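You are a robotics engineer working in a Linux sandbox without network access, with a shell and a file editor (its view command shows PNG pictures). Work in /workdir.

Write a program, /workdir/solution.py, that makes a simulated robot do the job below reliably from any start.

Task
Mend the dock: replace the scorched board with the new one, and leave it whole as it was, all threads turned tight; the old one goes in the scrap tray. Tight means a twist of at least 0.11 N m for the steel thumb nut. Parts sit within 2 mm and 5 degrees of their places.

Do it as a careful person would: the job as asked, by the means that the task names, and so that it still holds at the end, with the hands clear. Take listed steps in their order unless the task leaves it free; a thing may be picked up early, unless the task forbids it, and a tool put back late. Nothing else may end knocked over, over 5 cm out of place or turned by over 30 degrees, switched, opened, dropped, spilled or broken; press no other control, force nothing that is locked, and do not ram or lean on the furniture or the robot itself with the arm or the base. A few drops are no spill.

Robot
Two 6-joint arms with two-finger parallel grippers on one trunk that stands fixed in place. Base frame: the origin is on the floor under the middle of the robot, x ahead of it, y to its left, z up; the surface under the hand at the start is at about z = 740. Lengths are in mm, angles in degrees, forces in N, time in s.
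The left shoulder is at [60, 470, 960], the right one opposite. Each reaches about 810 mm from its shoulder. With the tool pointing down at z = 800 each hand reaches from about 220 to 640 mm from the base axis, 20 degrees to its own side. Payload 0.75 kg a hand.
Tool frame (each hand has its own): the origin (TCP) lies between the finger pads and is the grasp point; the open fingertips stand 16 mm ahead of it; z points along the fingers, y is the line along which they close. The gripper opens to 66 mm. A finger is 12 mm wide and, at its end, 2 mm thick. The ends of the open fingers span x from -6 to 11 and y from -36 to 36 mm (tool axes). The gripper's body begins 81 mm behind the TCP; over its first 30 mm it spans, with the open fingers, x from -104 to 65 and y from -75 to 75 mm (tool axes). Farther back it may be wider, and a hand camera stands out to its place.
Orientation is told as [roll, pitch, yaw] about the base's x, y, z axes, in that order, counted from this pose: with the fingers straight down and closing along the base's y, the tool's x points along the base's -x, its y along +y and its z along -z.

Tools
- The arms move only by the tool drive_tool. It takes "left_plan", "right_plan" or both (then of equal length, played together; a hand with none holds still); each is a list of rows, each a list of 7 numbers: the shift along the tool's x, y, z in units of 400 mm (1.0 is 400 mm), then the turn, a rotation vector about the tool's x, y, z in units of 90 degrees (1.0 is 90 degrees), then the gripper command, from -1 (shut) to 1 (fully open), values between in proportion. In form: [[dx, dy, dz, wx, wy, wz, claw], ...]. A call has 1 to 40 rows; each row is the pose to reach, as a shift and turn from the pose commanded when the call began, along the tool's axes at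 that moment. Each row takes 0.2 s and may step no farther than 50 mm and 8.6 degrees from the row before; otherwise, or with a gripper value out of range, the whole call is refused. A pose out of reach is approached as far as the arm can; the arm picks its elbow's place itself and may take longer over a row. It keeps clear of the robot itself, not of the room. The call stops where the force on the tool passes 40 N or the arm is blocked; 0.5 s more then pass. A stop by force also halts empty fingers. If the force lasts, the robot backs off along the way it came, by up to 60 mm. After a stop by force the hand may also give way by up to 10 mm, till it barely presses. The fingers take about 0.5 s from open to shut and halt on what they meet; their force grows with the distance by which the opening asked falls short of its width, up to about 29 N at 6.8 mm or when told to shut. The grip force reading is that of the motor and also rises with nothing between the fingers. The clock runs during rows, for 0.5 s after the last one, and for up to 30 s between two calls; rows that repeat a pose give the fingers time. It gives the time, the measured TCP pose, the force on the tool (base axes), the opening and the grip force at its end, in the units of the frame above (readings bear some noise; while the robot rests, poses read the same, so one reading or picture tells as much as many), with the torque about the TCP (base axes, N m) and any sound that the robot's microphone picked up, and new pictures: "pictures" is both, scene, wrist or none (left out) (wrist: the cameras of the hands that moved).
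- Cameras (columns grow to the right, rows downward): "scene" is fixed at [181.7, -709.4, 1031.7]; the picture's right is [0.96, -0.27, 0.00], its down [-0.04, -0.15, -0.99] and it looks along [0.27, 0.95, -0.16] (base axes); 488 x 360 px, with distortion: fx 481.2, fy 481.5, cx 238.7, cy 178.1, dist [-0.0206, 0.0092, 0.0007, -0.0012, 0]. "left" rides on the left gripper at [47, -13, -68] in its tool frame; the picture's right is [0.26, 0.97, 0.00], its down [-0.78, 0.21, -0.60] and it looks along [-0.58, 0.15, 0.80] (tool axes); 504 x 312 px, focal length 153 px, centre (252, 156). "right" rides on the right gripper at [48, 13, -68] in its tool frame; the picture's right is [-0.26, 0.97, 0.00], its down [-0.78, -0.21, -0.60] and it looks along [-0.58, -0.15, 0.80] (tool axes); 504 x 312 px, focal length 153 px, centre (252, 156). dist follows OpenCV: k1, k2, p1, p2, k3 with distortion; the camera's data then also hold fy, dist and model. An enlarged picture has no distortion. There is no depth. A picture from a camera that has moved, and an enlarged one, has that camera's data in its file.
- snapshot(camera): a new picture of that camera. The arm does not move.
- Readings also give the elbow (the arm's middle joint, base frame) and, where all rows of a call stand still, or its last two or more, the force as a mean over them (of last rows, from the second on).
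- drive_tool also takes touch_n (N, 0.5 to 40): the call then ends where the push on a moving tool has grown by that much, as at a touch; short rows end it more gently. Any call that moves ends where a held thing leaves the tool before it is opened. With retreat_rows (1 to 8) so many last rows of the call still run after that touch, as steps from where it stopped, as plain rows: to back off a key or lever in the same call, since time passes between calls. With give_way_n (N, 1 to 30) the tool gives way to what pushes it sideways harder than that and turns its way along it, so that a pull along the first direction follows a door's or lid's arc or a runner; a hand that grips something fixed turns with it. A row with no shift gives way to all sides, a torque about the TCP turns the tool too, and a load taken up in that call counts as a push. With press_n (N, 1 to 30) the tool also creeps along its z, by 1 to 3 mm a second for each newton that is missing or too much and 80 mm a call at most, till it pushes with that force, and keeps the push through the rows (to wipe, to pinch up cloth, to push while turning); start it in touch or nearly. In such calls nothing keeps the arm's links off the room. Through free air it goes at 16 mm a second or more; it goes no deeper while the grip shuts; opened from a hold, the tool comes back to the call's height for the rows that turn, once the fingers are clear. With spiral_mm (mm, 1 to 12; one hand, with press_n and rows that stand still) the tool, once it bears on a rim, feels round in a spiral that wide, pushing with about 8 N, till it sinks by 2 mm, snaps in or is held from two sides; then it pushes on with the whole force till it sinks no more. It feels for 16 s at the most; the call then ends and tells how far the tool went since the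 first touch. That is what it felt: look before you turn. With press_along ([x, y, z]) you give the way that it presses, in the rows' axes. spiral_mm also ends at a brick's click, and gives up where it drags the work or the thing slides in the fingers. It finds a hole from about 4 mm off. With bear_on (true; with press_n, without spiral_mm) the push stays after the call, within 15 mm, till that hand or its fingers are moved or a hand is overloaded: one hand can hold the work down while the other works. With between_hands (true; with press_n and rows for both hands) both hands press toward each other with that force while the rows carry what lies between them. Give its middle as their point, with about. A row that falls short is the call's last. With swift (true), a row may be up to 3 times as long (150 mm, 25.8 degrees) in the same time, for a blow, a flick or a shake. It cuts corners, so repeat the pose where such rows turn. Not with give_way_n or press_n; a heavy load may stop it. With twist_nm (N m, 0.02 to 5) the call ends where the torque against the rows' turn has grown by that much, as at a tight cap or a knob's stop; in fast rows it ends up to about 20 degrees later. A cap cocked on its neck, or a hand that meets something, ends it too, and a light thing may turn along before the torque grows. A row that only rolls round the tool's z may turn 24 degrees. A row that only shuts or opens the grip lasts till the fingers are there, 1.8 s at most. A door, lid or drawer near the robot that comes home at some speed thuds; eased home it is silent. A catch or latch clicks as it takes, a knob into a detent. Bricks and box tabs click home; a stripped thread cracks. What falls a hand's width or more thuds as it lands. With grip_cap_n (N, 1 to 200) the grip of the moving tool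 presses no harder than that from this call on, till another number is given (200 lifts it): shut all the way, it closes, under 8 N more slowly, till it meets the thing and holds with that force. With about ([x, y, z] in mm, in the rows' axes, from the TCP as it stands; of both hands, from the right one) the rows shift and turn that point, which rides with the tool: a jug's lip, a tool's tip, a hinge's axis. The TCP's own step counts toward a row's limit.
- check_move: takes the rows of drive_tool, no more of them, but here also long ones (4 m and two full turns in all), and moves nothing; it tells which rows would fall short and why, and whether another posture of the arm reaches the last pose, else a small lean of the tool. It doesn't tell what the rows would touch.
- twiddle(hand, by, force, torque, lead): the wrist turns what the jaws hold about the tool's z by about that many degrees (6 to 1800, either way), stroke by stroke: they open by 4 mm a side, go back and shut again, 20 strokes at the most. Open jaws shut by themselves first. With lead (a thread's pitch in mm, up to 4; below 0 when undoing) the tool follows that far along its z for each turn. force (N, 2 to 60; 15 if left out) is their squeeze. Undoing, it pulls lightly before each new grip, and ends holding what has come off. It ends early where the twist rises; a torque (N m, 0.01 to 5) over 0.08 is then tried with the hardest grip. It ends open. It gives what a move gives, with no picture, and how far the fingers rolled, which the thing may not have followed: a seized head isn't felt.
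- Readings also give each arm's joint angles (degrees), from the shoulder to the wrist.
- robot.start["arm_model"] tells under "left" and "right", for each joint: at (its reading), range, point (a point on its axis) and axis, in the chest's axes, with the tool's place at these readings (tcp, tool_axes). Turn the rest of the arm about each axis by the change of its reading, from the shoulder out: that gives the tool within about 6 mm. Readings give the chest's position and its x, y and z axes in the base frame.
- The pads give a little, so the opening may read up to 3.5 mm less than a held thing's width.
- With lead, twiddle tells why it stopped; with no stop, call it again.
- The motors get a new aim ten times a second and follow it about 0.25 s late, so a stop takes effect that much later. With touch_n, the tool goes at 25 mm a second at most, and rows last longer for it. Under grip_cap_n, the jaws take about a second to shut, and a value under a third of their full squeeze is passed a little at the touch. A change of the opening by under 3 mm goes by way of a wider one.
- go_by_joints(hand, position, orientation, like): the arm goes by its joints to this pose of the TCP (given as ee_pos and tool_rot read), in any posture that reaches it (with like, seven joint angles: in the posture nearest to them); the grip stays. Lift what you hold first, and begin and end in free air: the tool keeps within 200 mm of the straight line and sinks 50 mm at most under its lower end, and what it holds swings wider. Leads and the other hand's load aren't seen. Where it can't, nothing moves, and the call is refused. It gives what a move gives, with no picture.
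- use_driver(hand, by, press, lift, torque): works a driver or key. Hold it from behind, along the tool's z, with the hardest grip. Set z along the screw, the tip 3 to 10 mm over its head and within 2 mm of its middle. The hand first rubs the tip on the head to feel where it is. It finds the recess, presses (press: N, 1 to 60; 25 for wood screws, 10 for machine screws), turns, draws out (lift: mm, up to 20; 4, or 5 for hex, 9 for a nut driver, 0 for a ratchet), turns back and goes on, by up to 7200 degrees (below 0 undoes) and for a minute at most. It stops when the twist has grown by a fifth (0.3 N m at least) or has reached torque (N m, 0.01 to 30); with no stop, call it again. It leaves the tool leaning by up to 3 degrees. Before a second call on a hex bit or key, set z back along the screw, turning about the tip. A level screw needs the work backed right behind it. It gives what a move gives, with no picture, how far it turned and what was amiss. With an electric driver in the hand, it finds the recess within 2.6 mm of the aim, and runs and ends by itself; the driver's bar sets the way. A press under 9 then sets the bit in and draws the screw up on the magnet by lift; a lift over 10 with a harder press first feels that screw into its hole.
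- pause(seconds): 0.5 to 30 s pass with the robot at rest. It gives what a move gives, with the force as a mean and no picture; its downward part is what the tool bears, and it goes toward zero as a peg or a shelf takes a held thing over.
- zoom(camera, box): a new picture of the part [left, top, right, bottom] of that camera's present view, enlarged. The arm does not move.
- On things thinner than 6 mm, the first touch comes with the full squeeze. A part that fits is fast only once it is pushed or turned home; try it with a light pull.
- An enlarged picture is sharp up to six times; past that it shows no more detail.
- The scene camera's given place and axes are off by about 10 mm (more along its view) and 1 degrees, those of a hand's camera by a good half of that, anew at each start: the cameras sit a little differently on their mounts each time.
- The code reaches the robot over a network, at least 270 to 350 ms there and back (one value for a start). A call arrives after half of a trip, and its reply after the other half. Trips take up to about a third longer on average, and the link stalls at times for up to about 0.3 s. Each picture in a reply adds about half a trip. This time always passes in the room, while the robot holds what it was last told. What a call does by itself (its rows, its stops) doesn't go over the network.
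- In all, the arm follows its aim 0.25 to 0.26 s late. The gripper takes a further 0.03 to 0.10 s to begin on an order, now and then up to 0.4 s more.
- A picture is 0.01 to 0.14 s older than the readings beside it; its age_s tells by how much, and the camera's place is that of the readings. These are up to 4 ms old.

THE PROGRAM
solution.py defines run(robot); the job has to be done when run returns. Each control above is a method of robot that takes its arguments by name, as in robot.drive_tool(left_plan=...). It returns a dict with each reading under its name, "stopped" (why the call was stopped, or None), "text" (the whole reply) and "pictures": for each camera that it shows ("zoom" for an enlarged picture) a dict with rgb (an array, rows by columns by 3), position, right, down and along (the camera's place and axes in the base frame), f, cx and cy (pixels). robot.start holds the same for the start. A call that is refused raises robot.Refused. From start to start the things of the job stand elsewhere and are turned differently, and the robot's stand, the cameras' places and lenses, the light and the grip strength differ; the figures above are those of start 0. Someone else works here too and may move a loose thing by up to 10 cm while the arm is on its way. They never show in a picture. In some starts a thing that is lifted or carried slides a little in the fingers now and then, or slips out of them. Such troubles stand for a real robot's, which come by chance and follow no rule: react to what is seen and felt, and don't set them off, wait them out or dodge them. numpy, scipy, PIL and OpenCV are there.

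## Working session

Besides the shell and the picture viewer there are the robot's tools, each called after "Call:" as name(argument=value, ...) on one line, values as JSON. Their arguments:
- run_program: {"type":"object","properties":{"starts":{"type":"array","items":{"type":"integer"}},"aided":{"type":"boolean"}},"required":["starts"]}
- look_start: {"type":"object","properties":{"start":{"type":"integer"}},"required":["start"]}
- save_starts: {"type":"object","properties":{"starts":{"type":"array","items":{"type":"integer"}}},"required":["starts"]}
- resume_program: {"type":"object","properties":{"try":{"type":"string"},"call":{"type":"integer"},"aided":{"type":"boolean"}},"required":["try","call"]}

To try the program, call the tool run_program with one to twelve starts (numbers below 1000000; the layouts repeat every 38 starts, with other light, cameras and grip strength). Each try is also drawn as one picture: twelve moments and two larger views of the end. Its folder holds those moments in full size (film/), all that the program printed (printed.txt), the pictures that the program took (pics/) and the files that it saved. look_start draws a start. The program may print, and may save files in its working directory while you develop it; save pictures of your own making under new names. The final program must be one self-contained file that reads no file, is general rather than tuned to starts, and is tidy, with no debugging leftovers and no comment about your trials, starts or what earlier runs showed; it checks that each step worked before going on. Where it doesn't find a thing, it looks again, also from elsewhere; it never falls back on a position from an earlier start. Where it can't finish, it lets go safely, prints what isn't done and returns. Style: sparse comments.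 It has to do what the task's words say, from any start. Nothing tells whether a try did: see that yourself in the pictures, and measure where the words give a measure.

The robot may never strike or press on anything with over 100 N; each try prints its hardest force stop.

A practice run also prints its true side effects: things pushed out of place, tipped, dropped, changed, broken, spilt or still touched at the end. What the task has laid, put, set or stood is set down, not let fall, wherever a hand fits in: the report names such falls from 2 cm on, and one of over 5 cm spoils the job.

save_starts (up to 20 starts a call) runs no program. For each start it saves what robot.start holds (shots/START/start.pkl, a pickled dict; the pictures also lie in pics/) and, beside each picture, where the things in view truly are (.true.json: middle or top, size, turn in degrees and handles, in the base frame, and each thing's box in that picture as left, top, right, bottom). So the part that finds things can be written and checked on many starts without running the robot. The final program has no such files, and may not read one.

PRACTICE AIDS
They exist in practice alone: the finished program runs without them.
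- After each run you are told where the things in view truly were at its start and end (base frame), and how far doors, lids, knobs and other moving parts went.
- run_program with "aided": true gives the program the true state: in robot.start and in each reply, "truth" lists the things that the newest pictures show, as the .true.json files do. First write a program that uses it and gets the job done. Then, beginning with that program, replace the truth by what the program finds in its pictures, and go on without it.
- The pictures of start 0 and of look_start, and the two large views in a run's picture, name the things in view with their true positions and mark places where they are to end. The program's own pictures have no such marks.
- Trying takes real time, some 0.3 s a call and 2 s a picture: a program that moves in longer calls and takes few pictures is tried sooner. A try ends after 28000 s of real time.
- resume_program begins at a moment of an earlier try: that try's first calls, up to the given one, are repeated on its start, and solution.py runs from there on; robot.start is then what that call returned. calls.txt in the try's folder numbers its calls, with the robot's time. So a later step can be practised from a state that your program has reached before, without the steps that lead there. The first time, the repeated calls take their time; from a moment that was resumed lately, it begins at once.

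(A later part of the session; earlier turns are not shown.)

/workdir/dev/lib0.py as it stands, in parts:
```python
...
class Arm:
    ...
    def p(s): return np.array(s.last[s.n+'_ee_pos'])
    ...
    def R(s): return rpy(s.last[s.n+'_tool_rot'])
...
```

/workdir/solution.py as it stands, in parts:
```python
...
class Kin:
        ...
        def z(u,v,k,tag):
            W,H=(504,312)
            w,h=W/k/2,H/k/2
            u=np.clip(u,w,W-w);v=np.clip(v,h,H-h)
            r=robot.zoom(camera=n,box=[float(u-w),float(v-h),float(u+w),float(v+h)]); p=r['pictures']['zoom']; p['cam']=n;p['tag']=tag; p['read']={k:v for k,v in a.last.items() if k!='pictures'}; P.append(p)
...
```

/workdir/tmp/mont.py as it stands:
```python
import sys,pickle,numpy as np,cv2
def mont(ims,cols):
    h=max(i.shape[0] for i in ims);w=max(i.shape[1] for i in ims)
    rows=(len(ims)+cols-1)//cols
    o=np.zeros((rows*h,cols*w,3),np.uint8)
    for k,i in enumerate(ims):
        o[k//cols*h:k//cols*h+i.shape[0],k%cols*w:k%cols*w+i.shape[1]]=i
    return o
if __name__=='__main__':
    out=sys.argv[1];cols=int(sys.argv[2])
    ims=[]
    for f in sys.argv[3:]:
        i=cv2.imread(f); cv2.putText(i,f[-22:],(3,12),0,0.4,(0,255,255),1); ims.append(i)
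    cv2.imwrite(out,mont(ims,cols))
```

View /workdir/tmp/a.png

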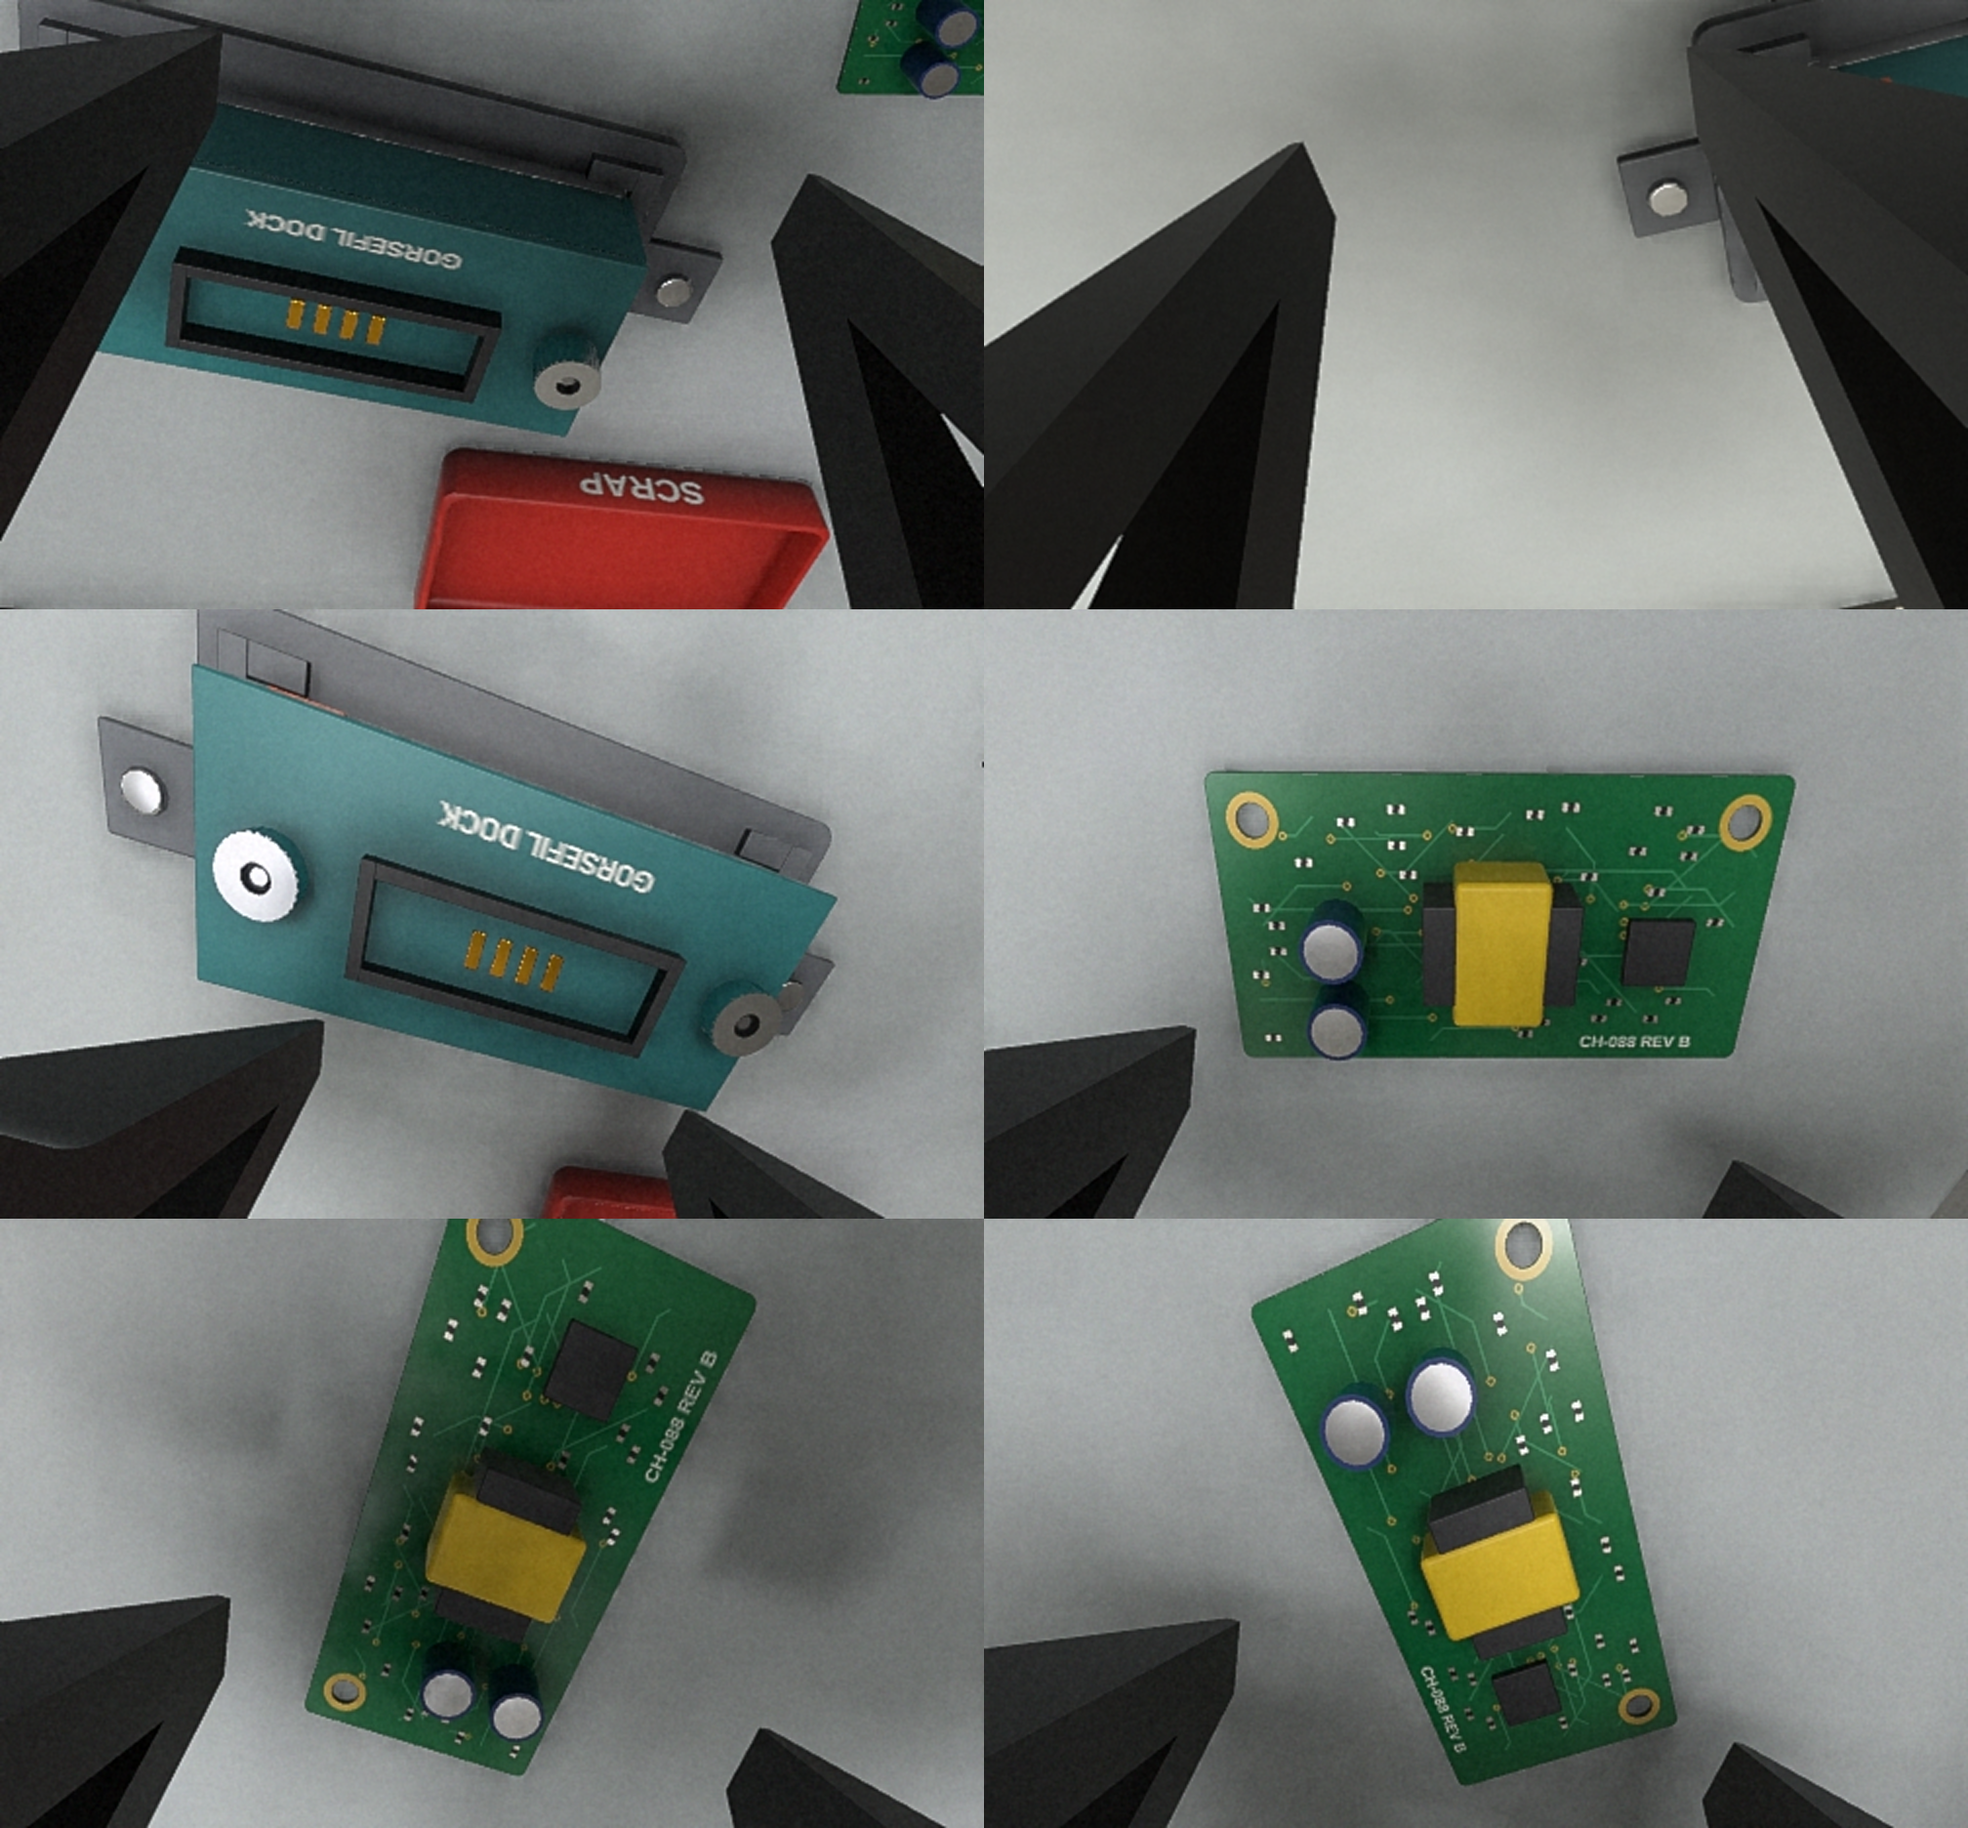

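```bash
cd /workdir; cat > tmp/click.py <<'E'
import pickle,numpy as np,cv2
np.set_printoptions(precision=1,suppress=True,linewidth=200)
class V:
    def __init__(s,p,off,sc): s.p=p;s.off=np.array(off);s.sc=sc;s.K=np.array([[p['f'],0,p['cx']],[0,p['f'],p['cy']],[0,0,1]])
    def uv(s,x): return (np.array(x,float)*s.sc[0]-s.off)/s.sc[1]
    def pnp(s,X,x):
        ok,r,t=cv2.solvePnP(np.array(X,float),s.uv(x),s.K,None,flags=cv2.SOLVEPNP_SQPNP)
        r,t=cv2.solvePnPRefineLM(np.array(X,float),s.uv(x),s.K,None,r,t)
        s.R=cv2.Rodrigues(r)[0];s.C=-(s.R.T@t).ravel()
        print('res',(cv2.projectPoints(np.array(X,float),r,t,s.K,None)[0][:,0]-s.uv(x)).ravel(),s.C)
    def ray(s,x):
        d=s.R.T@np.linalg.solve(s.K,np.r_[s.uv(x),1]);return d/np.linalg.norm(d)
    def on(s,x,z,ax=2):
        d=s.ray(x);return s.C+d*(z-s.C[ax])/d[ax]
def tri(*o):
    A=0;b=0
    for v,x in o:
        d=v.ray(x);M=np.eye(3)-np.outer(d,d);A=A+M;b=b+M@v.C
    return np.linalg.solve(A,b)
E
python3 - <<'E'
import sys;sys.path.insert(0,'tmp')
from click import *
P,T=pickle.load(open('runs/007_start26/z.pkl','rb'))
sc=(2016/1990,2)
a=V(P[12],(1008,624),sc);a.pnp([(-41,21,1.6),(41,21,1.6),(41,-21,1.6),(-41,-21,1.6)],[(1217,780),(1817,783),(1752,1069),(1259,1068)])
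for n,x in dict(h1=(1266,828),h2=(1765,831),ringl=(1240,828),ringr=(1293,828),holel=(1250,828),holer=(1283,828),ybl=(1471,871),ybr=(1562,872),cbl=(1439,893),cbr=(1595,893)).items(): print(n,a.on(x,1.6))
b=V(P[13],(0,1248),sc);h1=a.on((1266,828),1.6);h2=a.on((1765,831),1.6)
b.pnp([(-41,21,1.6),(41,-21,1.6),(-41,-21,1.6),h1,h2],[(308,1729),(768,1312),(527,1797),(349,1710),(500,1248)])
c=V(P[14],(1008,1248),sc)
c.pnp([(41,21,1.6),(41,-21,1.6),(-41,-21,1.6),h1,h2],[(1697,1744),(1477,1807),(1263,1321),(1541,1259),(1657,1724)])
print('cap1',tri((a,(1345,962)),(b,(453,1712)),(c,(1457,1412))),'cap2',tri((a,(1352,1042)),(b,(521,1734)),(c,(1369,1447))))
print('yel',tri((a,(1470,892)),(b,(430,1594)),(c,(1583,1533))),tri((a,(1570,892)),(b,(459,1510)),(c,(1598,1615))),tri((a,(1560,1037)),(b,(593,1562)),(c,(1465,1660))),tri((a,(1471,1037)),(b,(557,1641)),(c,(1436,1581))))
print('core',tri((a,(1439,918)),(c,(1545,1505))),tri((a,(1440,1016)),(c,(1447,1539))),tri((a,(1600,919)),(b,(489,1481))),tri((a,(1594,1017)),(b,(587,1521))))
print('chip',tri((a,(1648,929)),(b,(581,1333)),(c,(1567,1679))),tri((a,(1705,996)),(b,(613,1436)),(c,(1523,1745))),tri((a,(1714,929)),(b,(646,1362)),(c,(1579,1729))))
print('cap r',a.on((1314,962),13),a.on((1378,962),13),a.on((1319,962),13))
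d=V(P[4],(0,624),sc)
d.pnp([(65,-28,27),(-65,-28,27),(-65,28,27),(65,28,27)],[(195,672),(847,906),(713,1123),(201,989)])
e=V(P[0],(0,0),sc)
g=[d.on(x,27.3) for x in [(481,960),(507,969),(533,976),(558,984)]];print(g,d.on((478,941),27.3),d.on((483,980),27.3))
for z in(32,33): print([d.on(x,z) for x in [(367,865),(693,969),(644,1069),(349,988),(381,882),(676,977),(640,1055),(365,980)]])
print('nut',d.on((258,886),38),d.on((755,1036),38),d.on((215,880),38),d.on((303,890),38),d.on((243,884),38),d.on((274,887),38))
# fingers
e.R=np.array([[0.256,0.9667,0],[-0.776,0.2056,-0.5963],[-0.5764,0.1526,0.8028]]);e.C=np.array([47.5,-12.4,-67.3])
for x in [(222,34),(218,108),(0,545),(0,160),(150,168),(0,310),(0,440)]: print(e.on(x,-33,1))
for x in [(820,177),(780,245),(860,614),(994,320),(858,323),(994,503),(935,614)]: print(e.on(x,33,1))
E
```

```text
res [-0.  -0.   0.  -0.1 -0.1  0.1  0.1  0. ] [ -8.9  36.4 130.4]
h1 [-35.1  15.1   1.6]
h2 [35.2 15.   1.6]
ringl [-38.8  15.1   1.6]
ringr [-31.3  15.1   1.6]
holel [-37.4  15.1   1.6]
holer [-32.7  15.1   1.6]
ybl [-6.2  9.6  1.6]
ybr [6.9 9.5 1.6]
cbl [-10.9   6.6   1.6]
cbr [12.   6.6  1.6]
res [-0.3 -0.3 -0.2  0.9  0.8 -0.2  0.1  0.3 -0.3 -0.8] [ 33.9  20.  127.9]
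res [-0.1 -0.6 -0.  -0.1  0.1  0.2 -0.  -0.3  0.   0.8] [-36.8   8.3 121. ]
cap1 [-24.   -0.1  12.2] cap2 [-24.  -12.1  12. ]
yel [-5.9 10.4 16.6] [ 6.4 10.  15.5] [ 6.5 -9.9 15.5] [-6.1 -9.8 15.6]
core [-10.7   7.2  17.3] [-10.8  -6.4  16.2] [11.   7.1 15.3] [11.2 -6.5 16.2]
chip [ 27.2  -0.5 -12.7] [23.5 -4.8 17.1] [29.8 -1.   5.5]
cap r [-28.3   0.   13. ] [-19.4   0.   13. ] [-27.6   0.   13. ]
res [-0.1 -0.1 -0.1 -0.1 -0.1  0.2  0.2  0.1] [ 14.8 -31.1 153.1]
[array([ 6.1,  4.1, 27.3]), array([-0. ,  4.4, 27.3]), array([-6.1,  4.2, 27.3]), array([-12.1,   4.3,  27.3])] [ 7.7  0.4 27.3] [ 4.5  8.2 27.3]
[array([32.2, -8.3, 32. ]), array([-37.9,  -8.1,  32. ]), array([-38. ,  16.5,  32. ]), array([32.4, 16.5, 32. ]), array([29.1, -6.1, 32. ]), array([-35.2,  -5.5,  32. ]), array([-35.5,  13.4,  32. ]), array([29.3, 13.8, 32. ])]
[array([32. , -8.4, 33. ]), array([-37.5,  -8.3,  33. ]), array([-37.6,  16.1,  33. ]), array([32.2, 16.1, 33. ]), array([29. , -6.3, 33. ]), array([-34.8,  -5.7,  33. ]), array([-35.1,  13. ,  33. ]), array([29.2, 13.4, 33. ])]
nut [50.2 -0.3 38. ] [-55.6   0.   38. ] [57.8  0.9 38. ] [42.2 -1.9 38. ] [52.9  0.2 38. ] [47.4 -0.9 38. ]
[ -2.3 -33.   34.3]
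[-13.2 -33.   35.9]
[-16.  -33.  -27.1]
[ 14.8 -33.  -22.8]
[ -4.3 -33.    6.9]
[  4.6 -33.  -24.3]
[ -6.  -33.  -25.7]
[ 7.9 33.  13.5]
[-1.5 33.  13.9]
[ -9.6  33.  -26. ]
[ 15.5  33.  -17.9]
[ 3.8 33.  -5.2]
[  7.7  33.  -28.1]
[ -1.7  33.  -30.7]
```

```bash
cd /workdir; cat > dev/geo.py <<'E'
import cv2
import numpy as np
from scipy.ndimage import gaussian_filter1d
from scipy.optimize import least_squares
from scipy.spatial.transform import Rotation

# ---------------------------------------------------------------- poses (4 x 4, mm and degrees)

X, Y, Z = np.eye(3)
DOWN = np.diag([-1.0, 1.0, -1.0])


def rot(vector):
    return Rotation.from_rotvec(np.asarray(vector, float), degrees=True).as_matrix()


def rotvec(R):
    return Rotation.from_matrix(R[:3, :3]).as_rotvec(degrees=True)


def pose(p=(0, 0, 0), R=None):
    T = np.eye(4)
    T[:3, 3] = p
    if R is not None:
        T[:3, :3] = R[:3, :3]
    return T


def inv(T):
    return pose(-T[:3, :3].T @ T[:3, 3], T[:3, :3].T)


def apply(T, points):
    return np.asarray(points, float) @ T[:3, :3].T + T[:3, 3]


def shifted(T, d):
    return pose(T[:3, 3] + d, T)


def turned(T, vector, about):
    R = rot(vector)
    return pose(about - R @ about, R) @ T


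def yaw_of(T):
    return np.degrees(np.arctan2(T[1, 0] - T[0, 1], T[0, 0] + T[1, 1]))


def tilt_of(T):
    return np.degrees(np.arccos(np.clip(T[2, 2], -1, 1)))


def flat(x, y, z, yaw=0.0):
    return pose((x, y, z), rot(Z * yaw))


def norm(v):
    return np.linalg.norm(v, axis=-1)


def unit(v):
    return v / np.maximum(norm(v), 1e-9)[..., None]


def wrap(angle, period=360.0):
    return (angle + period / 2) % period - period / 2


def ramp(v, low, high):
    return np.clip((v - low) / (high - low), 0, 1)

E
cat > dev/shape.py <<'E'
from geo import *  #DEV
# ---------------------------------------------------------------- shapes made of convex solids

TEAL, GREEN, YELLOW, RED, BLUE, BLACK, STEEL, GREY, TABLE, HIDDEN = range(10)
HUES = {TEAL: (184, 22), GREEN: (135, 26), YELLOW: (45, 18), RED: (0, 16), BLUE: (225, 24)}


def ring(x0, x1, y0, y1, z, cut=0.0):
    if not cut:
        return np.array([(x0, y0, z), (x1, y0, z), (x1, y1, z), (x0, y1, z)], float)
    return np.array([(x0 + cut, y0, z), (x1 - cut, y0, z), (x1, y0 + cut, z), (x1, y1 - cut, z),
                     (x1 - cut, y1, z), (x0 + cut, y1, z), (x0, y1 - cut, z), (x0, y0 + cut, z)], float)


def circle(x, y, r, z, n=20):
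    a = np.arange(n) * 2 * np.pi / n
    r = r * (1 + (np.pi / n) ** 2 / 3)
    return np.c_[x + r * np.cos(a), y + r * np.sin(a), np.full(n, float(z))]


def box(colour, x, y, length, width, z0, z1, cut=0.0, edges="outline"):
    span = (x - length / 2, x + length / 2, y - width / 2, y + width / 2)
    return colour, ring(*span, z0, cut), ring(*span, z1, cut), edges


def cylinder(colour, x, y, r, z0, z1, r_top=None, edges="outline", n=20):
    return colour, circle(x, y, r, z0, n), circle(x, y, r_top or r, z1, n), edges


class Shape:
    """Solids (colour, lower ring, upper ring, edges); edges is outline, rim, both, all or none."""

    def __init__(self, solids):
        planes, self.first, ends, faces, owner, kind = [], [], [], [], [], []
        for k, (_, low, high, edges) in enumerate(solids):
            n, f = len(low), len(planes)
            middle = (low.mean(0) + high.mean(0)) / 2
            after = np.roll(np.arange(n), -1)
            normals = np.vstack([np.cross(low, low[after]).sum(0), np.cross(high, high[after]).sum(0),
                                 np.cross(high[after] - low, high - low[after])])
            points = np.vstack([low.mean(0), high.mean(0), (low + high + low[after] + high[after]) / 4])
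            normals = unit(normals) * np.sign(((points - middle) * normals).sum(1))[:, None]
            planes += list(np.c_[normals, (normals * points).sum(1)])
            self.first.append(f)
            outline = edges in ("outline", "both", "all")
            for i, j in enumerate(after):
                ends += [(low[i], low[j]), (high[i], high[j]), (low[j], high[j])]
                faces += [(f, f + 2 + i), (f + 1, f + 2 + i), (f + 2 + i, f + 2 + j)]
                kind += [(outline, edges == "all"), (outline, edges in ("rim", "both", "all")), (outline, edges == "all")]
                owner += [k] * 3
        self.planes, self.ends, self.faces = np.array(planes), np.array(ends), np.array(faces)
        self.owner, self.kind = np.array(owner), np.array(kind)
        self.colours = np.array([s[0] for s in solids])
        self.hulls = [np.vstack(s[1:3]) for s in solids]
        self.points = self.ends[self.kind.any(1)].reshape(-1, 3) if self.kind.any() else self.hulls[0]
        self.middle = (self.points.min(0) + self.points.max(0)) / 2

    def cast(self, eye, rays):
        """Distance and number of the first solid that each ray meets."""
        slope = (rays @ self.planes[:, :3].T).astype(np.float32)
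        slope[slope == 0] = 1e-9
        t = (self.planes[:, 3] - self.planes[:, :3] @ eye).astype(np.float32) / slope
        enter = np.maximum.reduceat(np.where(slope < 0, t, 0), self.first, axis=1)
        leave = np.minimum.reduceat(np.where(slope > 0, t, np.inf), self.first, axis=1)
        enter[enter >= leave] = np.inf
        return enter.min(1), enter.argmin(1)

    def contour(self, eye, spacing):
        """Edge number and place along it for points on the edges that show from eye."""
        front = (self.planes[:, :3] @ eye > self.planes[:, 3])[self.faces]
        shown = np.flatnonzero(self.kind[:, 0] & (front[:, 0] != front[:, 1]) | self.kind[:, 1] & front[:, 0])
        size = norm(unit(self.ends[shown, 0] - eye) - unit(self.ends[shown, 1] - eye)) + 1e-9
        total = np.cumsum(size)
        at = np.arange(spacing / 2, total[-1] if len(total) else 0, spacing)
        k = np.searchsorted(total, at)
        return shown[k], 1 - (total[k] - at) / size[k]

    def at(self, edge, t):
        return self.ends[edge, 0] + (self.ends[edge, 1] - self.ends[edge, 0]) * t[:, None]

E
cat > dev/vis.py <<'E'
from shape import *  #DEV
# ---------------------------------------------------------------- pictures and fitting shapes to them


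def camera_pose(picture):
    axes = np.c_[picture["right"], picture["down"], picture["along"]]
    return pose(picture["position"], Rotation.from_matrix(axes).as_matrix())


def white_of(rgb):
    pixels = cv2.blur(rgb, (5, 5))[::4, ::4].reshape(-1, 3).astype(float)
    top, low = pixels.max(1), pixels.min(1)
    plain = (top - low < 0.3 * top) & (top < 250)
    if plain.sum() < 50:
        return np.full(3, 170.0)
    return np.median(pixels[plain & (top >= np.percentile(top[plain], 75))], axis=0)


class View:
    """A picture; cam is the camera's pose in the frame that the bodies are given in."""

    def __init__(self, picture, cam, tint=None):
        self.cam, self.f = cam, picture["f"]
        self.centre = np.array([picture["cx"], picture["cy"]]) - 0.5
        self.size = np.array(picture["rgb"].shape[1::-1])
        white = white_of(picture["rgb"])
        tint = white / white.mean() if tint is None else tint
        self.rgb = (picture["rgb"] / tint).astype(np.float32)
        self.level = max(white.mean(), 60.0)
        smooth = cv2.GaussianBlur(self.rgb, (0, 0), 0.7)
        hue, saturation, value = cv2.split(cv2.cvtColor(smooth, cv2.COLOR_RGB2HSV))
        vivid = ramp(saturation * value / (value + 12), 0.09, 0.3)
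        self.colour = [(vivid * ramp(np.abs(wrap(hue - h)), 1.4 * w, 0.7 * w)).astype(np.float32)
                       for h, w in HUES.values()]
        self.light = np.log(smooth.mean(2) + 8)

    def project(self, points):
        c = (np.asarray(points, float) - self.cam[:3, 3]) @ self.cam[:3, :3]
        return self.centre + self.f * c[..., :2] / np.maximum(c[..., 2:], 1.0)

    def rays(self, pixels):
        d = (np.asarray(pixels, float) - self.centre) / self.f
        return unit(np.concatenate([d, np.ones_like(d[..., :1])], axis=-1)) @ self.cam[:3, :3].T

    def inside(self, pixels, margin=0):
        return ((pixels >= margin) & (pixels <= self.size - 1 - margin)).all(-1)

    def cast(self, bodies, pixels):
        """Distance, colour, body and solid that the models show at these pixels."""
        rays = self.rays(pixels)
        depth, colour = np.full(len(rays), np.inf), np.full(len(rays), TABLE)
        body, solid = np.full(len(rays), -1), np.full(len(rays), -1)
        for b, (shape, T) in enumerate(bodies):
            d, k = shape.cast(apply(inv(T), self.cam[:3, 3]), rays @ T[:3, :3])
            near = d < depth
            depth[near], colour[near], body[near], solid[near] = d[near], shape.colours[k[near]], b, k[near]
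        return depth, colour, body, solid


def sample(image, pixels):
    pixels = pixels.astype(np.float32)
    return cv2.remap(image, pixels[..., 0], pixels[..., 1], cv2.INTER_LINEAR, borderMode=cv2.BORDER_REPLICATE)


class Edges:
    """The visible edge points of a body in a view, with the colours to expect on their two sides."""

    def __init__(self, view, shape, T, others, spacing=4.0):
        self.view = view
        eye = apply(inv(T), view.cam[:3, 3])
        edge, t = shape.contour(eye, spacing / view.f)
        pixel = view.project(apply(T, shape.at(edge, t)))
        keep = view.inside(pixel, 4)
        edge, t, pixel = edge[keep], t[keep], pixel[keep]
        points = shape.at(edge, t)
        along = unit(view.project(apply(T, shape.at(edge, t + 0.01))) - pixel)
        normal = np.c_[-along[:, 1], along[:, 0]]
        n = len(edge)
        offsets = np.array([-2.5, -0.7, 0.7, 2.5])[:, None, None] * normal
        found = view.cast([(shape, T)] + others, (pixel + offsets).reshape(-1, 2))
        depth, colour, body, solid = (a.reshape(4, n) for a in found)
        own = (body == 0) & (solid == shape.owner[edge])
        covered = ~own & (depth < norm(points - eye) - 1.5 - 3 * norm(points - eye) / view.f)
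        same = (colour[1] == colour[2]) & ~(own[1] & own[2]) & (colour[1] != STEEL)
        keep = (own[1] | own[2]) & ~covered[1:3].any(0) & ~(covered & (body > 0)).any(0)
        keep &= ~same & (colour != HIDDEN).all(0)
        self.edge, self.t, self.points = edge[keep], t[keep], points[keep]
        self.pixel, self.normal, self.sides = pixel[keep], normal[keep], colour[1:3, keep]

    def strength(self, reach):
        """How well each place across each edge point suits it, and the picture's gradient there."""
        view = self.view
        steps = np.arange(-reach - 2, reach + 3)
        line = self.pixel[:, None] + self.normal[:, None] * steps[None, :, None]
        along = (self.normal[:, ::-1] * (1.3, -1.3))[:, None]

        def read(image, rows=slice(None)):
            return sum(sample(image, line[rows] + k * along[rows]) for k in (-1, 0, 1)) / 3

        rgb = read(view.rgb)
        gradient = norm(gaussian_filter1d(rgb, 0.8, axis=1, order=1))[:, 2:-2]
        contrast = gradient / (rgb.mean(2)[:, 2:-2] + 30)
        a, b = self.sides
        match = np.zeros_like(gradient)
        for c, image in enumerate(view.colour):
            rows = np.flatnonzero((a == c) != (b == c))
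            if len(rows):
                m = read(image, rows)
                step = (m[:, :-4] - m[:, 4:]) * np.where(a[rows] == c, 1, -1)[:, None]
                match[rows] = np.maximum(match[rows], ramp(step, 0.05, 0.6))
        light = read(view.light)
        step = light[:, 4:] - light[:, :-4]
        plain = (a >= BLACK) & (b >= BLACK)
        either = (a == b) | plain & ((a == STEEL) | (b == STEEL))
        match[plain] = ramp(step * np.sign(b - a)[:, None], 0.03, 0.35)[plain]
        match[either] = ramp(np.abs(step), 0.02, 0.25)[either]
        return match * contrast / (contrast + 0.04), gradient

    def search(self, reach):
        """The offset of the best place across each edge point, and its quality."""
        score, g = self.strength(reach + 1)
        left, mid, right = g[:, :-2], g[:, 1:-1], g[:, 2:]
        steps = np.arange(-reach, reach + 1)
        score = score[:, 1:-1] * (mid >= left) * (mid > right)
        k = (score * (1 - 0.4 * (steps / reach) ** 2)).argmax(1)
        rows = np.arange(len(k))
        left, mid, right = left[rows, k], mid[rows, k], right[rows, k]
        fine = np.clip(0.5 * (right - left) / np.maximum(2 * mid - left - right, 1e-6), -0.5, 0.5)
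        return steps[k] + fine, score[rows, k]

    def best_shift(self, reach):
        """The shift of the whole outline, in pixels, that suits the picture best."""
        stride = max(1, reach // 24)
        score = self.strength(int(1.5 * reach) + 1)[0]
        score = cv2.dilate(score, np.ones((1, 2 * stride + 1)))
        score = gaussian_filter1d(score, 1.0 + stride, axis=1)
        grid = np.arange(-(reach // stride), reach // stride + 1) * stride
        shifts = np.stack(np.meshgrid(grid, grid), -1).reshape(-1, 2)
        across = np.rint(self.normal @ shifts.T).astype(int) + score.shape[1] // 2
        total = np.take_along_axis(score, across, axis=1).mean(0)
        return shifts[(total * (1 - 0.1 * (norm(shifts) / reach) ** 2)).argmax()]


class Fit:
    def __init__(self, T, score=0.0, count=0, info=None, matches=()):
        self.T, self.score, self.count, self.info, self.matches = T, score, count, info, matches


def fit(views, shape, T, others=(), spread=(6, 6, 6, 6, 6, 6), search=0, reaches=(12, 8, 5, 3, 2), pivot=None):
    """Move a body till its edges lie on those of the views; spread is the doubt in mm and degrees, in its axes."""
    others, first = list(others), T
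    pivot = shape.middle if pivot is None else np.asarray(pivot, float)
    prior = 1.0 / np.asarray(spread, float) ** 2

    def moved(T, d):
        return T @ pose(d[:3]) @ turned(np.eye(4), d[3:], pivot)

    if search:
        view = views[0]
        edges = Edges(view, shape, T, others, 5.0)
        if len(edges.pixel) < 12:
            return Fit(T)
        seen = apply(T, edges.points.mean(0))
        ray = view.rays(view.project(seen) + edges.best_shift(int(search)))
        T = shifted(T, view.cam[:3, 3] + ray * norm(seen - view.cam[:3, 3]) - seen)
    for reach in reaches:
        matches = []
        for view in views:
            edges = Edges(view, shape, T, others, 5.0 if reach > 3 else 3.0)
            if len(edges.pixel):
                offset, quality = edges.search(reach)
                matches.append((edges, edges.pixel + edges.normal * offset[:, None], quality))
        if sum(len(m[2]) for m in matches) < 12:
            return Fit(T)
        quality = np.concatenate([m[2] for m in matches])

        def residual(T):
            return np.concatenate([((e.view.project(apply(T, e.points)) - target) * e.normal).sum(1)
                                   for e, target, _ in matches])

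        r = residual(T)
        J = np.stack([(residual(moved(T, d * 0.01)) - r) / 0.01 for d in np.eye(6)], axis=1)
        for width in (1.3, 0.9, 0.7, 0.6):
            weight = quality * np.clip(1 - (r / (width * reach)) ** 2, 0, 1) ** 2 / max(1.0, reach / 2) ** 2
            away = inv(first) @ T
            away = np.r_[apply(away, pivot) - pivot, rotvec(away)]
            info = J.T @ (J * weight[:, None])
            T = moved(T, -np.linalg.solve(info + np.diag(prior), J.T @ (weight * r) + prior * away))
            r = residual(T)
    good = (np.abs(r) < 1.2) & (quality > 0.15)
    return Fit(T, good.mean(), int(good.sum()), info, matches)

E
cat > dev/dbg.py <<'E'
from vis import *
import sys,pickle,glob
sys.path.insert(0,'/workdir/tmp')
from mont import mont
np.set_printoptions(precision=2,suppress=True,linewidth=200)
def draw(view,fits=(),bodies=(),sc=1,text=''):
    im=cv2.resize(np.clip(view.rgb,0,255).astype(np.uint8)[:,:,::-1],None,fx=sc,fy=sc,interpolation=cv2.INTER_CUBIC)
    def dot(p,c):
        p=(p+0.5)*sc-0.5
        if sc>1: cv2.circle(im,(int(p[0]*16),int(p[1]*16)),12,c,-1,cv2.LINE_AA,4)
        elif 0<=p[0]<im.shape[1]-1 and 0<=p[1]<im.shape[0]-1: im[int(p[1]+.5),int(p[0]+.5)]=c
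    for i,(s,T) in enumerate(bodies):
        for p in Edges(view,s,T,[b for j,b in enumerate(bodies) if j!=i],3).pixel: dot(p,(255,0,255))
    for f in fits:
        for e,tg,q in f.matches:
            if e.view is not view: continue
            px=view.project(apply(f.T,e.points));r=((px-tg)*e.normal).sum(1)
            for p,a,b in zip(px,r,q): dot(p,(0,255,0) if abs(a)<1.2 and b>.15 else (0,0,255))
    cv2.putText(im,text,(3,12),0,0.42,(0,0,0),3);cv2.putText(im,text,(3,12),0,0.42,(0,255,255),1)
    return im
E
cat > dev/models0.py <<'E'
from dbg import *
COVER=dict(cx=-3,cy=4,cl=70,cw=25,wall=3,ch=6,gz=.5,gl=3,gw=8,gp=6,gy=4,gx=-3,nr=7.5,nh=11,nb=2.5,h=27,n1=50,n2=-55)
def cover(cx,cy,cl,cw,wall,ch,gz,gl,gw,gp,gy,gx,nr,nh,nb,h,n1,n2):
    s=[box(TEAL,0,0,130,56,27-h,27,edges='both')]
    for k in(-1,1):
        s+=[box(BLACK,cx,cy+k*(cw-wall)/2,cl,wall,27,27+ch),box(BLACK,cx+k*(cl-wall)/2,cy,wall,cw,27,27+ch)]
    for k in range(4): s.append(box(YELLOW,gx+(k-1.5)*gp,gy,gl,gw,27,27+gz))
    for x in(n1,n2): s+=[cylinder(STEEL,x,0,nr,27,27+nh,edges='rim'),cylinder(STEEL,x,0,nb,27+nh,27.01+nh,edges='rim')]
    return Shape(s)
BOARD=dict(t=1.6,hx=35,hy=15,rr=3.75,hr=2.3,yx=0,yy=0,yl=12.4,yw=20,yh=15.5,kl=22,kw=13.6,kh=15,px=-24,py=-12,pr=4.3,ph=12,pt=3.6,ix=25,iy=-4,il=10,ih=3.5)
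def board(t,hx,hy,rr,hr,yx,yy,yl,yw,yh,kl,kw,kh,px,py,pr,ph,pt,ix,iy,il,ih):
    s=[box(GREEN,0,0,82,42,0,t,0.8),box(YELLOW,yx,yy,yl,yw,t,yh),box(BLACK,yx,yy,kl,kw,t,kh),box(BLACK,ix,iy,il,il,t,ih)]
    for k in(-1,1): s+=[cylinder(YELLOW,k*hx,hy,rr,t,t+.02,edges='rim'),cylinder(STEEL,k*hx,hy,hr,t,t+.04,edges='rim')]
    for y in(0,py): s+=[cylinder(BLUE,px,y,pr,t,ph,edges='rim'),cylinder(STEEL,px,y,pt,ph,ph+.05,edges='rim')]
    return Shape(s)
E
cat > dev/t1.py <<'E'
from models0 import *
import time
ims=[];OUT=[]
SH={'dock':cover(**COVER),'board':board(**BOARD)}
for f in sorted(glob.glob('../runs/007_*/z.pkl')):
    P,T=pickle.load(open(f,'rb'))
    for p in P:
        if p['tag'] not in SH: continue
        t=T['dock cover' if p['tag']=='dock' else 'new board']
        T0=flat(*t['centre'][:2],t['foot_top_z'][0],t['yaw'])
        t0=time.time()
        v=View(p,camera_pose(p))
        F=fit([v],SH[p['tag']],T0,spread=(30,30,30,10,10,10),search=70,reaches=(16,12,8,5,3,2))
        print(f[8:19],p['cam'],p['tag'],'%.2f'%F.score,F.count,(F.T-T0)[:3,3],rotvec(F.T@inv(T0)),'%.2fs'%(time.time()-t0))
        ims.append(draw(v,[F],text='%.2f'%F.score))
        OUT.append((f,p,T0,F.T,F.score))
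pickle.dump(OUT,open('../tmp/fits1.pkl','wb'))
cv2.imwrite('../tmp/a.png',mont(ims[::5],4))
E
cd dev; python3 t1.py | head -60
```

```text
007_start0/ left dock 0.96 674 [ 4.69  1.79 -7.85] [-0.98  0.87 -1.27] 0.17s
007_start0/ left dock 0.48 333 [  4.88 -22.7   -7.3 ] [-1.88  0.27 -1.38] 0.11s
007_start0/ left dock 0.61 309 [-0.5   0.27 -6.63] [-0.93 -0.8  -0.91] 0.09s
007_start0/ left dock 0.45 272 [ 8.15 27.87 -8.71] [-2.16  1.79 -1.39] 0.10s
007_start0/ left dock 0.53 303 [ 6.02 16.15 -8.55] [-1.8   2.19 -1.19] 0.10s
007_start0/ left dock 0.79 534 [ 4.41  3.24 -5.25] [-1.05  0.66 -0.97] 0.14s
007_start0/ left dock 0.86 623 [ 5.63 -5.88 -6.98] [-1.31  1.75 -1.43] 0.18s
007_start0/ left dock 0.72 519 [ 5.24 -6.41 -6.5 ] [-2.09  0.85 -1.21] 0.12s
007_start0/ left dock 0.79 539 [ 4.96 -7.02 -5.94] [-2.15  0.69 -1.23] 0.11s
007_start0/ right dock 0.78 512 [-2.69  8.63  0.46] [ 0.91 -0.27  1.93] 0.11s
007_start0/ right dock 0.86 626 [-5.03 10.18  0.96] [ 0.78 -1.01  2.22] 0.12s
007_start0/ right dock 0.86 593 [-6.34 11.7   1.95] [ 0.77 -1.15  2.31] 0.11s
007_start0/ right board 0.00 0 [-1.66 -0.45 -1.  ] [ 0.01  0.03 -0.01] 0.10s
007_start0/ right board 0.01 5 [21.97 -6.94  9.96] [ 0.96 -0.42 -0.42] 0.10s
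007_start0/ right board 0.04 18 [-25.32 -27.68 -13.93] [0.12 6.13 1.46] 0.11s
007_start0/ right board 0.00 2 [-15.17  -6.75   0.6 ] [-0.06  0.16  0.29] 0.11s
007_start16 left dock 0.88 641 [11.32  3.07  0.38] [ 2.82 -2.31 -2.4 ] 0.16s
007_start16 left dock 0.82 583 [ 9.49  2.79 -0.32] [ 2.92 -1.83 -2.55] 0.15s
007_start16 left dock 0.81 456 [ 6.49  4.6  -0.61] [ 2.33 -3.78 -2.77] 0.12s
007_start16 left dock 0.71 498 [ 8.95 -1.17  0.26] [ 3.71 -2.18 -2.62] 0.15s
007_start16 left dock 0.62 405 [4.69 1.35 0.92] [ 2.73 -0.2  -3.14] 0.13s
007_start16 left dock 0.72 505 [ 5.41  1.14 -0.57] [ 2.46 -1.93 -3.17] 0.14s
007_start16 left dock 0.86 645 [12.03  1.84  1.09] [ 3.59 -2.06 -2.15] 0.15s
007_start16 left dock 0.69 497 [ 8.77 -3.58  0.16] [ 1.98 -2.79 -3.4 ] 0.15s
007_start16 left dock 0.69 472 [ 7.   -6.47  0.67] [ 1.8  -2.68 -3.78] 0.14s
007_start16 left board 0.78 459 [7.77 1.3  1.61] [ 1.54 -1.5  -3.82] 0.13s
007_start16 left board 0.76 444 [ 6.21 -4.41  2.61] [ 2.05 -0.97 -3.86] 0.13s
007_start16 left board 0.78 415 [2.63 3.87 1.83] [ 1.22 -2.36 -3.87] 0.12s
007_start16 left board 0.76 475 [10.21  1.67  2.37] [ 1.74 -1.28 -3.51] 0.15s
007_start16 right dock 0.84 633 [-2.55 -8.95  0.25] [-0.77  0.67 -0.97] 0.16s
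007_start16 right dock 0.90 636 [-1.05 -9.76 -0.71] [-0.96  0.46 -0.99] 0.14s
007_start26 left dock 0.89 638 [ 4.07  3.75 -2.91] [ 0.05  0.77 -1.5 ] 0.16s
007_start26 left dock 0.82 575 [ 4.03  4.24 -2.92] [ 0.04  0.93 -1.48] 0.14s
007_start26 left dock 0.52 273 [-0.33  0.48 -2.55] [ 0.41  2.3  -1.26] 0.12s
007_start26 left dock 0.75 511 [ 5.44  0.14 -2.92] [-0.47  1.23 -1.34] 0.13s
007_start26 left dock 0.87 559 [ 3.49 -3.05 -2.75] [-1.66  1.75 -1.62] 0.10s
007_start26 left dock 0.71 497 [ 3.01  3.78 -1.72] [-0.18  0.51 -1.33] 0.11s
007_start26 left dock 0.83 619 [ 4.63 -1.78 -2.31] [-0.53  1.2  -1.63] 0.12s
007_start26 left dock 0.73 531 [ 3.4  -3.25 -2.35] [-1.53  0.41 -1.55] 0.13s
007_start26 left dock 0.77 535 [ 2.72 -3.89 -1.9 ] [-1.62  0.27 -1.61] 0.13s
007_start26 left board 0.86 496 [ 3.68  4.66 -2.6 ] [-0.68 -0.17 -1.07] 0.11s
007_start26 left board 0.81 425 [ 4.08 -1.25 -2.55] [-1.47  0.29 -1.01] 0.11s
007_start26 left board 0.81 443 [-2.21  6.13 -2.7 ] [ 0.61  0.47 -1.01] 0.10s
007_start26 left board 0.84 509 [ 3.38  3.88 -2.75] [-0.64 -0.   -1.1 ] 0.11s
007_start26 right dock 0.77 529 [-2.43  3.27  0.69] [0.81 1.29 2.57] 0.12s
007_start26 right dock 0.83 612 [-6.4   6.03 -0.83] [0.5  1.11 2.64] 0.12s
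007_start26 right dock 0.88 613 [-7.68  8.24 -1.77] [0.51 0.91 2.62] 0.13s
007_start3/ left dock 0.84 627 [-2.27 -4.71  2.08] [ 1.93  0.56 -2.43] 0.18s
007_start3/ left dock 0.87 628 [-2.61 -4.3   1.67] [ 1.82  0.39 -2.58] 0.18s
007_start3/ left dock 0.81 433 [ 1.59 -5.76  1.32] [ 1.08  0.04 -2.43] 0.13s
007_start3/ left dock 0.75 521 [-4.81 -1.08  2.38] [ 2.14  0.91 -2.92] 0.15s
007_start3/ left dock 0.84 487 [-5.54  1.76  2.13] [ 2.01  0.01 -3.  ] 0.15s
007_start3/ left dock 0.61 409 [-5.05 -5.25  2.2 ] [ 1.88  0.22 -2.76] 0.16s
007_start3/ left dock 0.84 627 [-3.97  0.95  1.96] [ 2.28 -0.08 -2.46] 0.17s
007_start3/ left dock 0.68 509 [-6.41 -3.44  0.07] [ 1.44 -0.64 -3.  ] 0.17s
007_start3/ left dock 0.71 499 [-8.39 -5.5  -0.75] [ 1.27 -0.55 -3.31] 0.16s
007_start3/ left board 0.79 423 [-3.47 -6.04  2.64] [ 0.63 -0.12 -2.9 ] 0.14s
007_start3/ left board 0.75 398 [-5.56 -0.24  2.91] [ 1.4  -0.71 -2.97] 0.14s
007_start3/ left board 0.73 386 [ 2.94 -6.43  3.02] [-1.71  0.06 -2.84] 0.14s
007_start3/ left board 0.78 448 [-2.76 -6.65  2.33] [ 0.43 -0.27 -2.85] 0.15s
```

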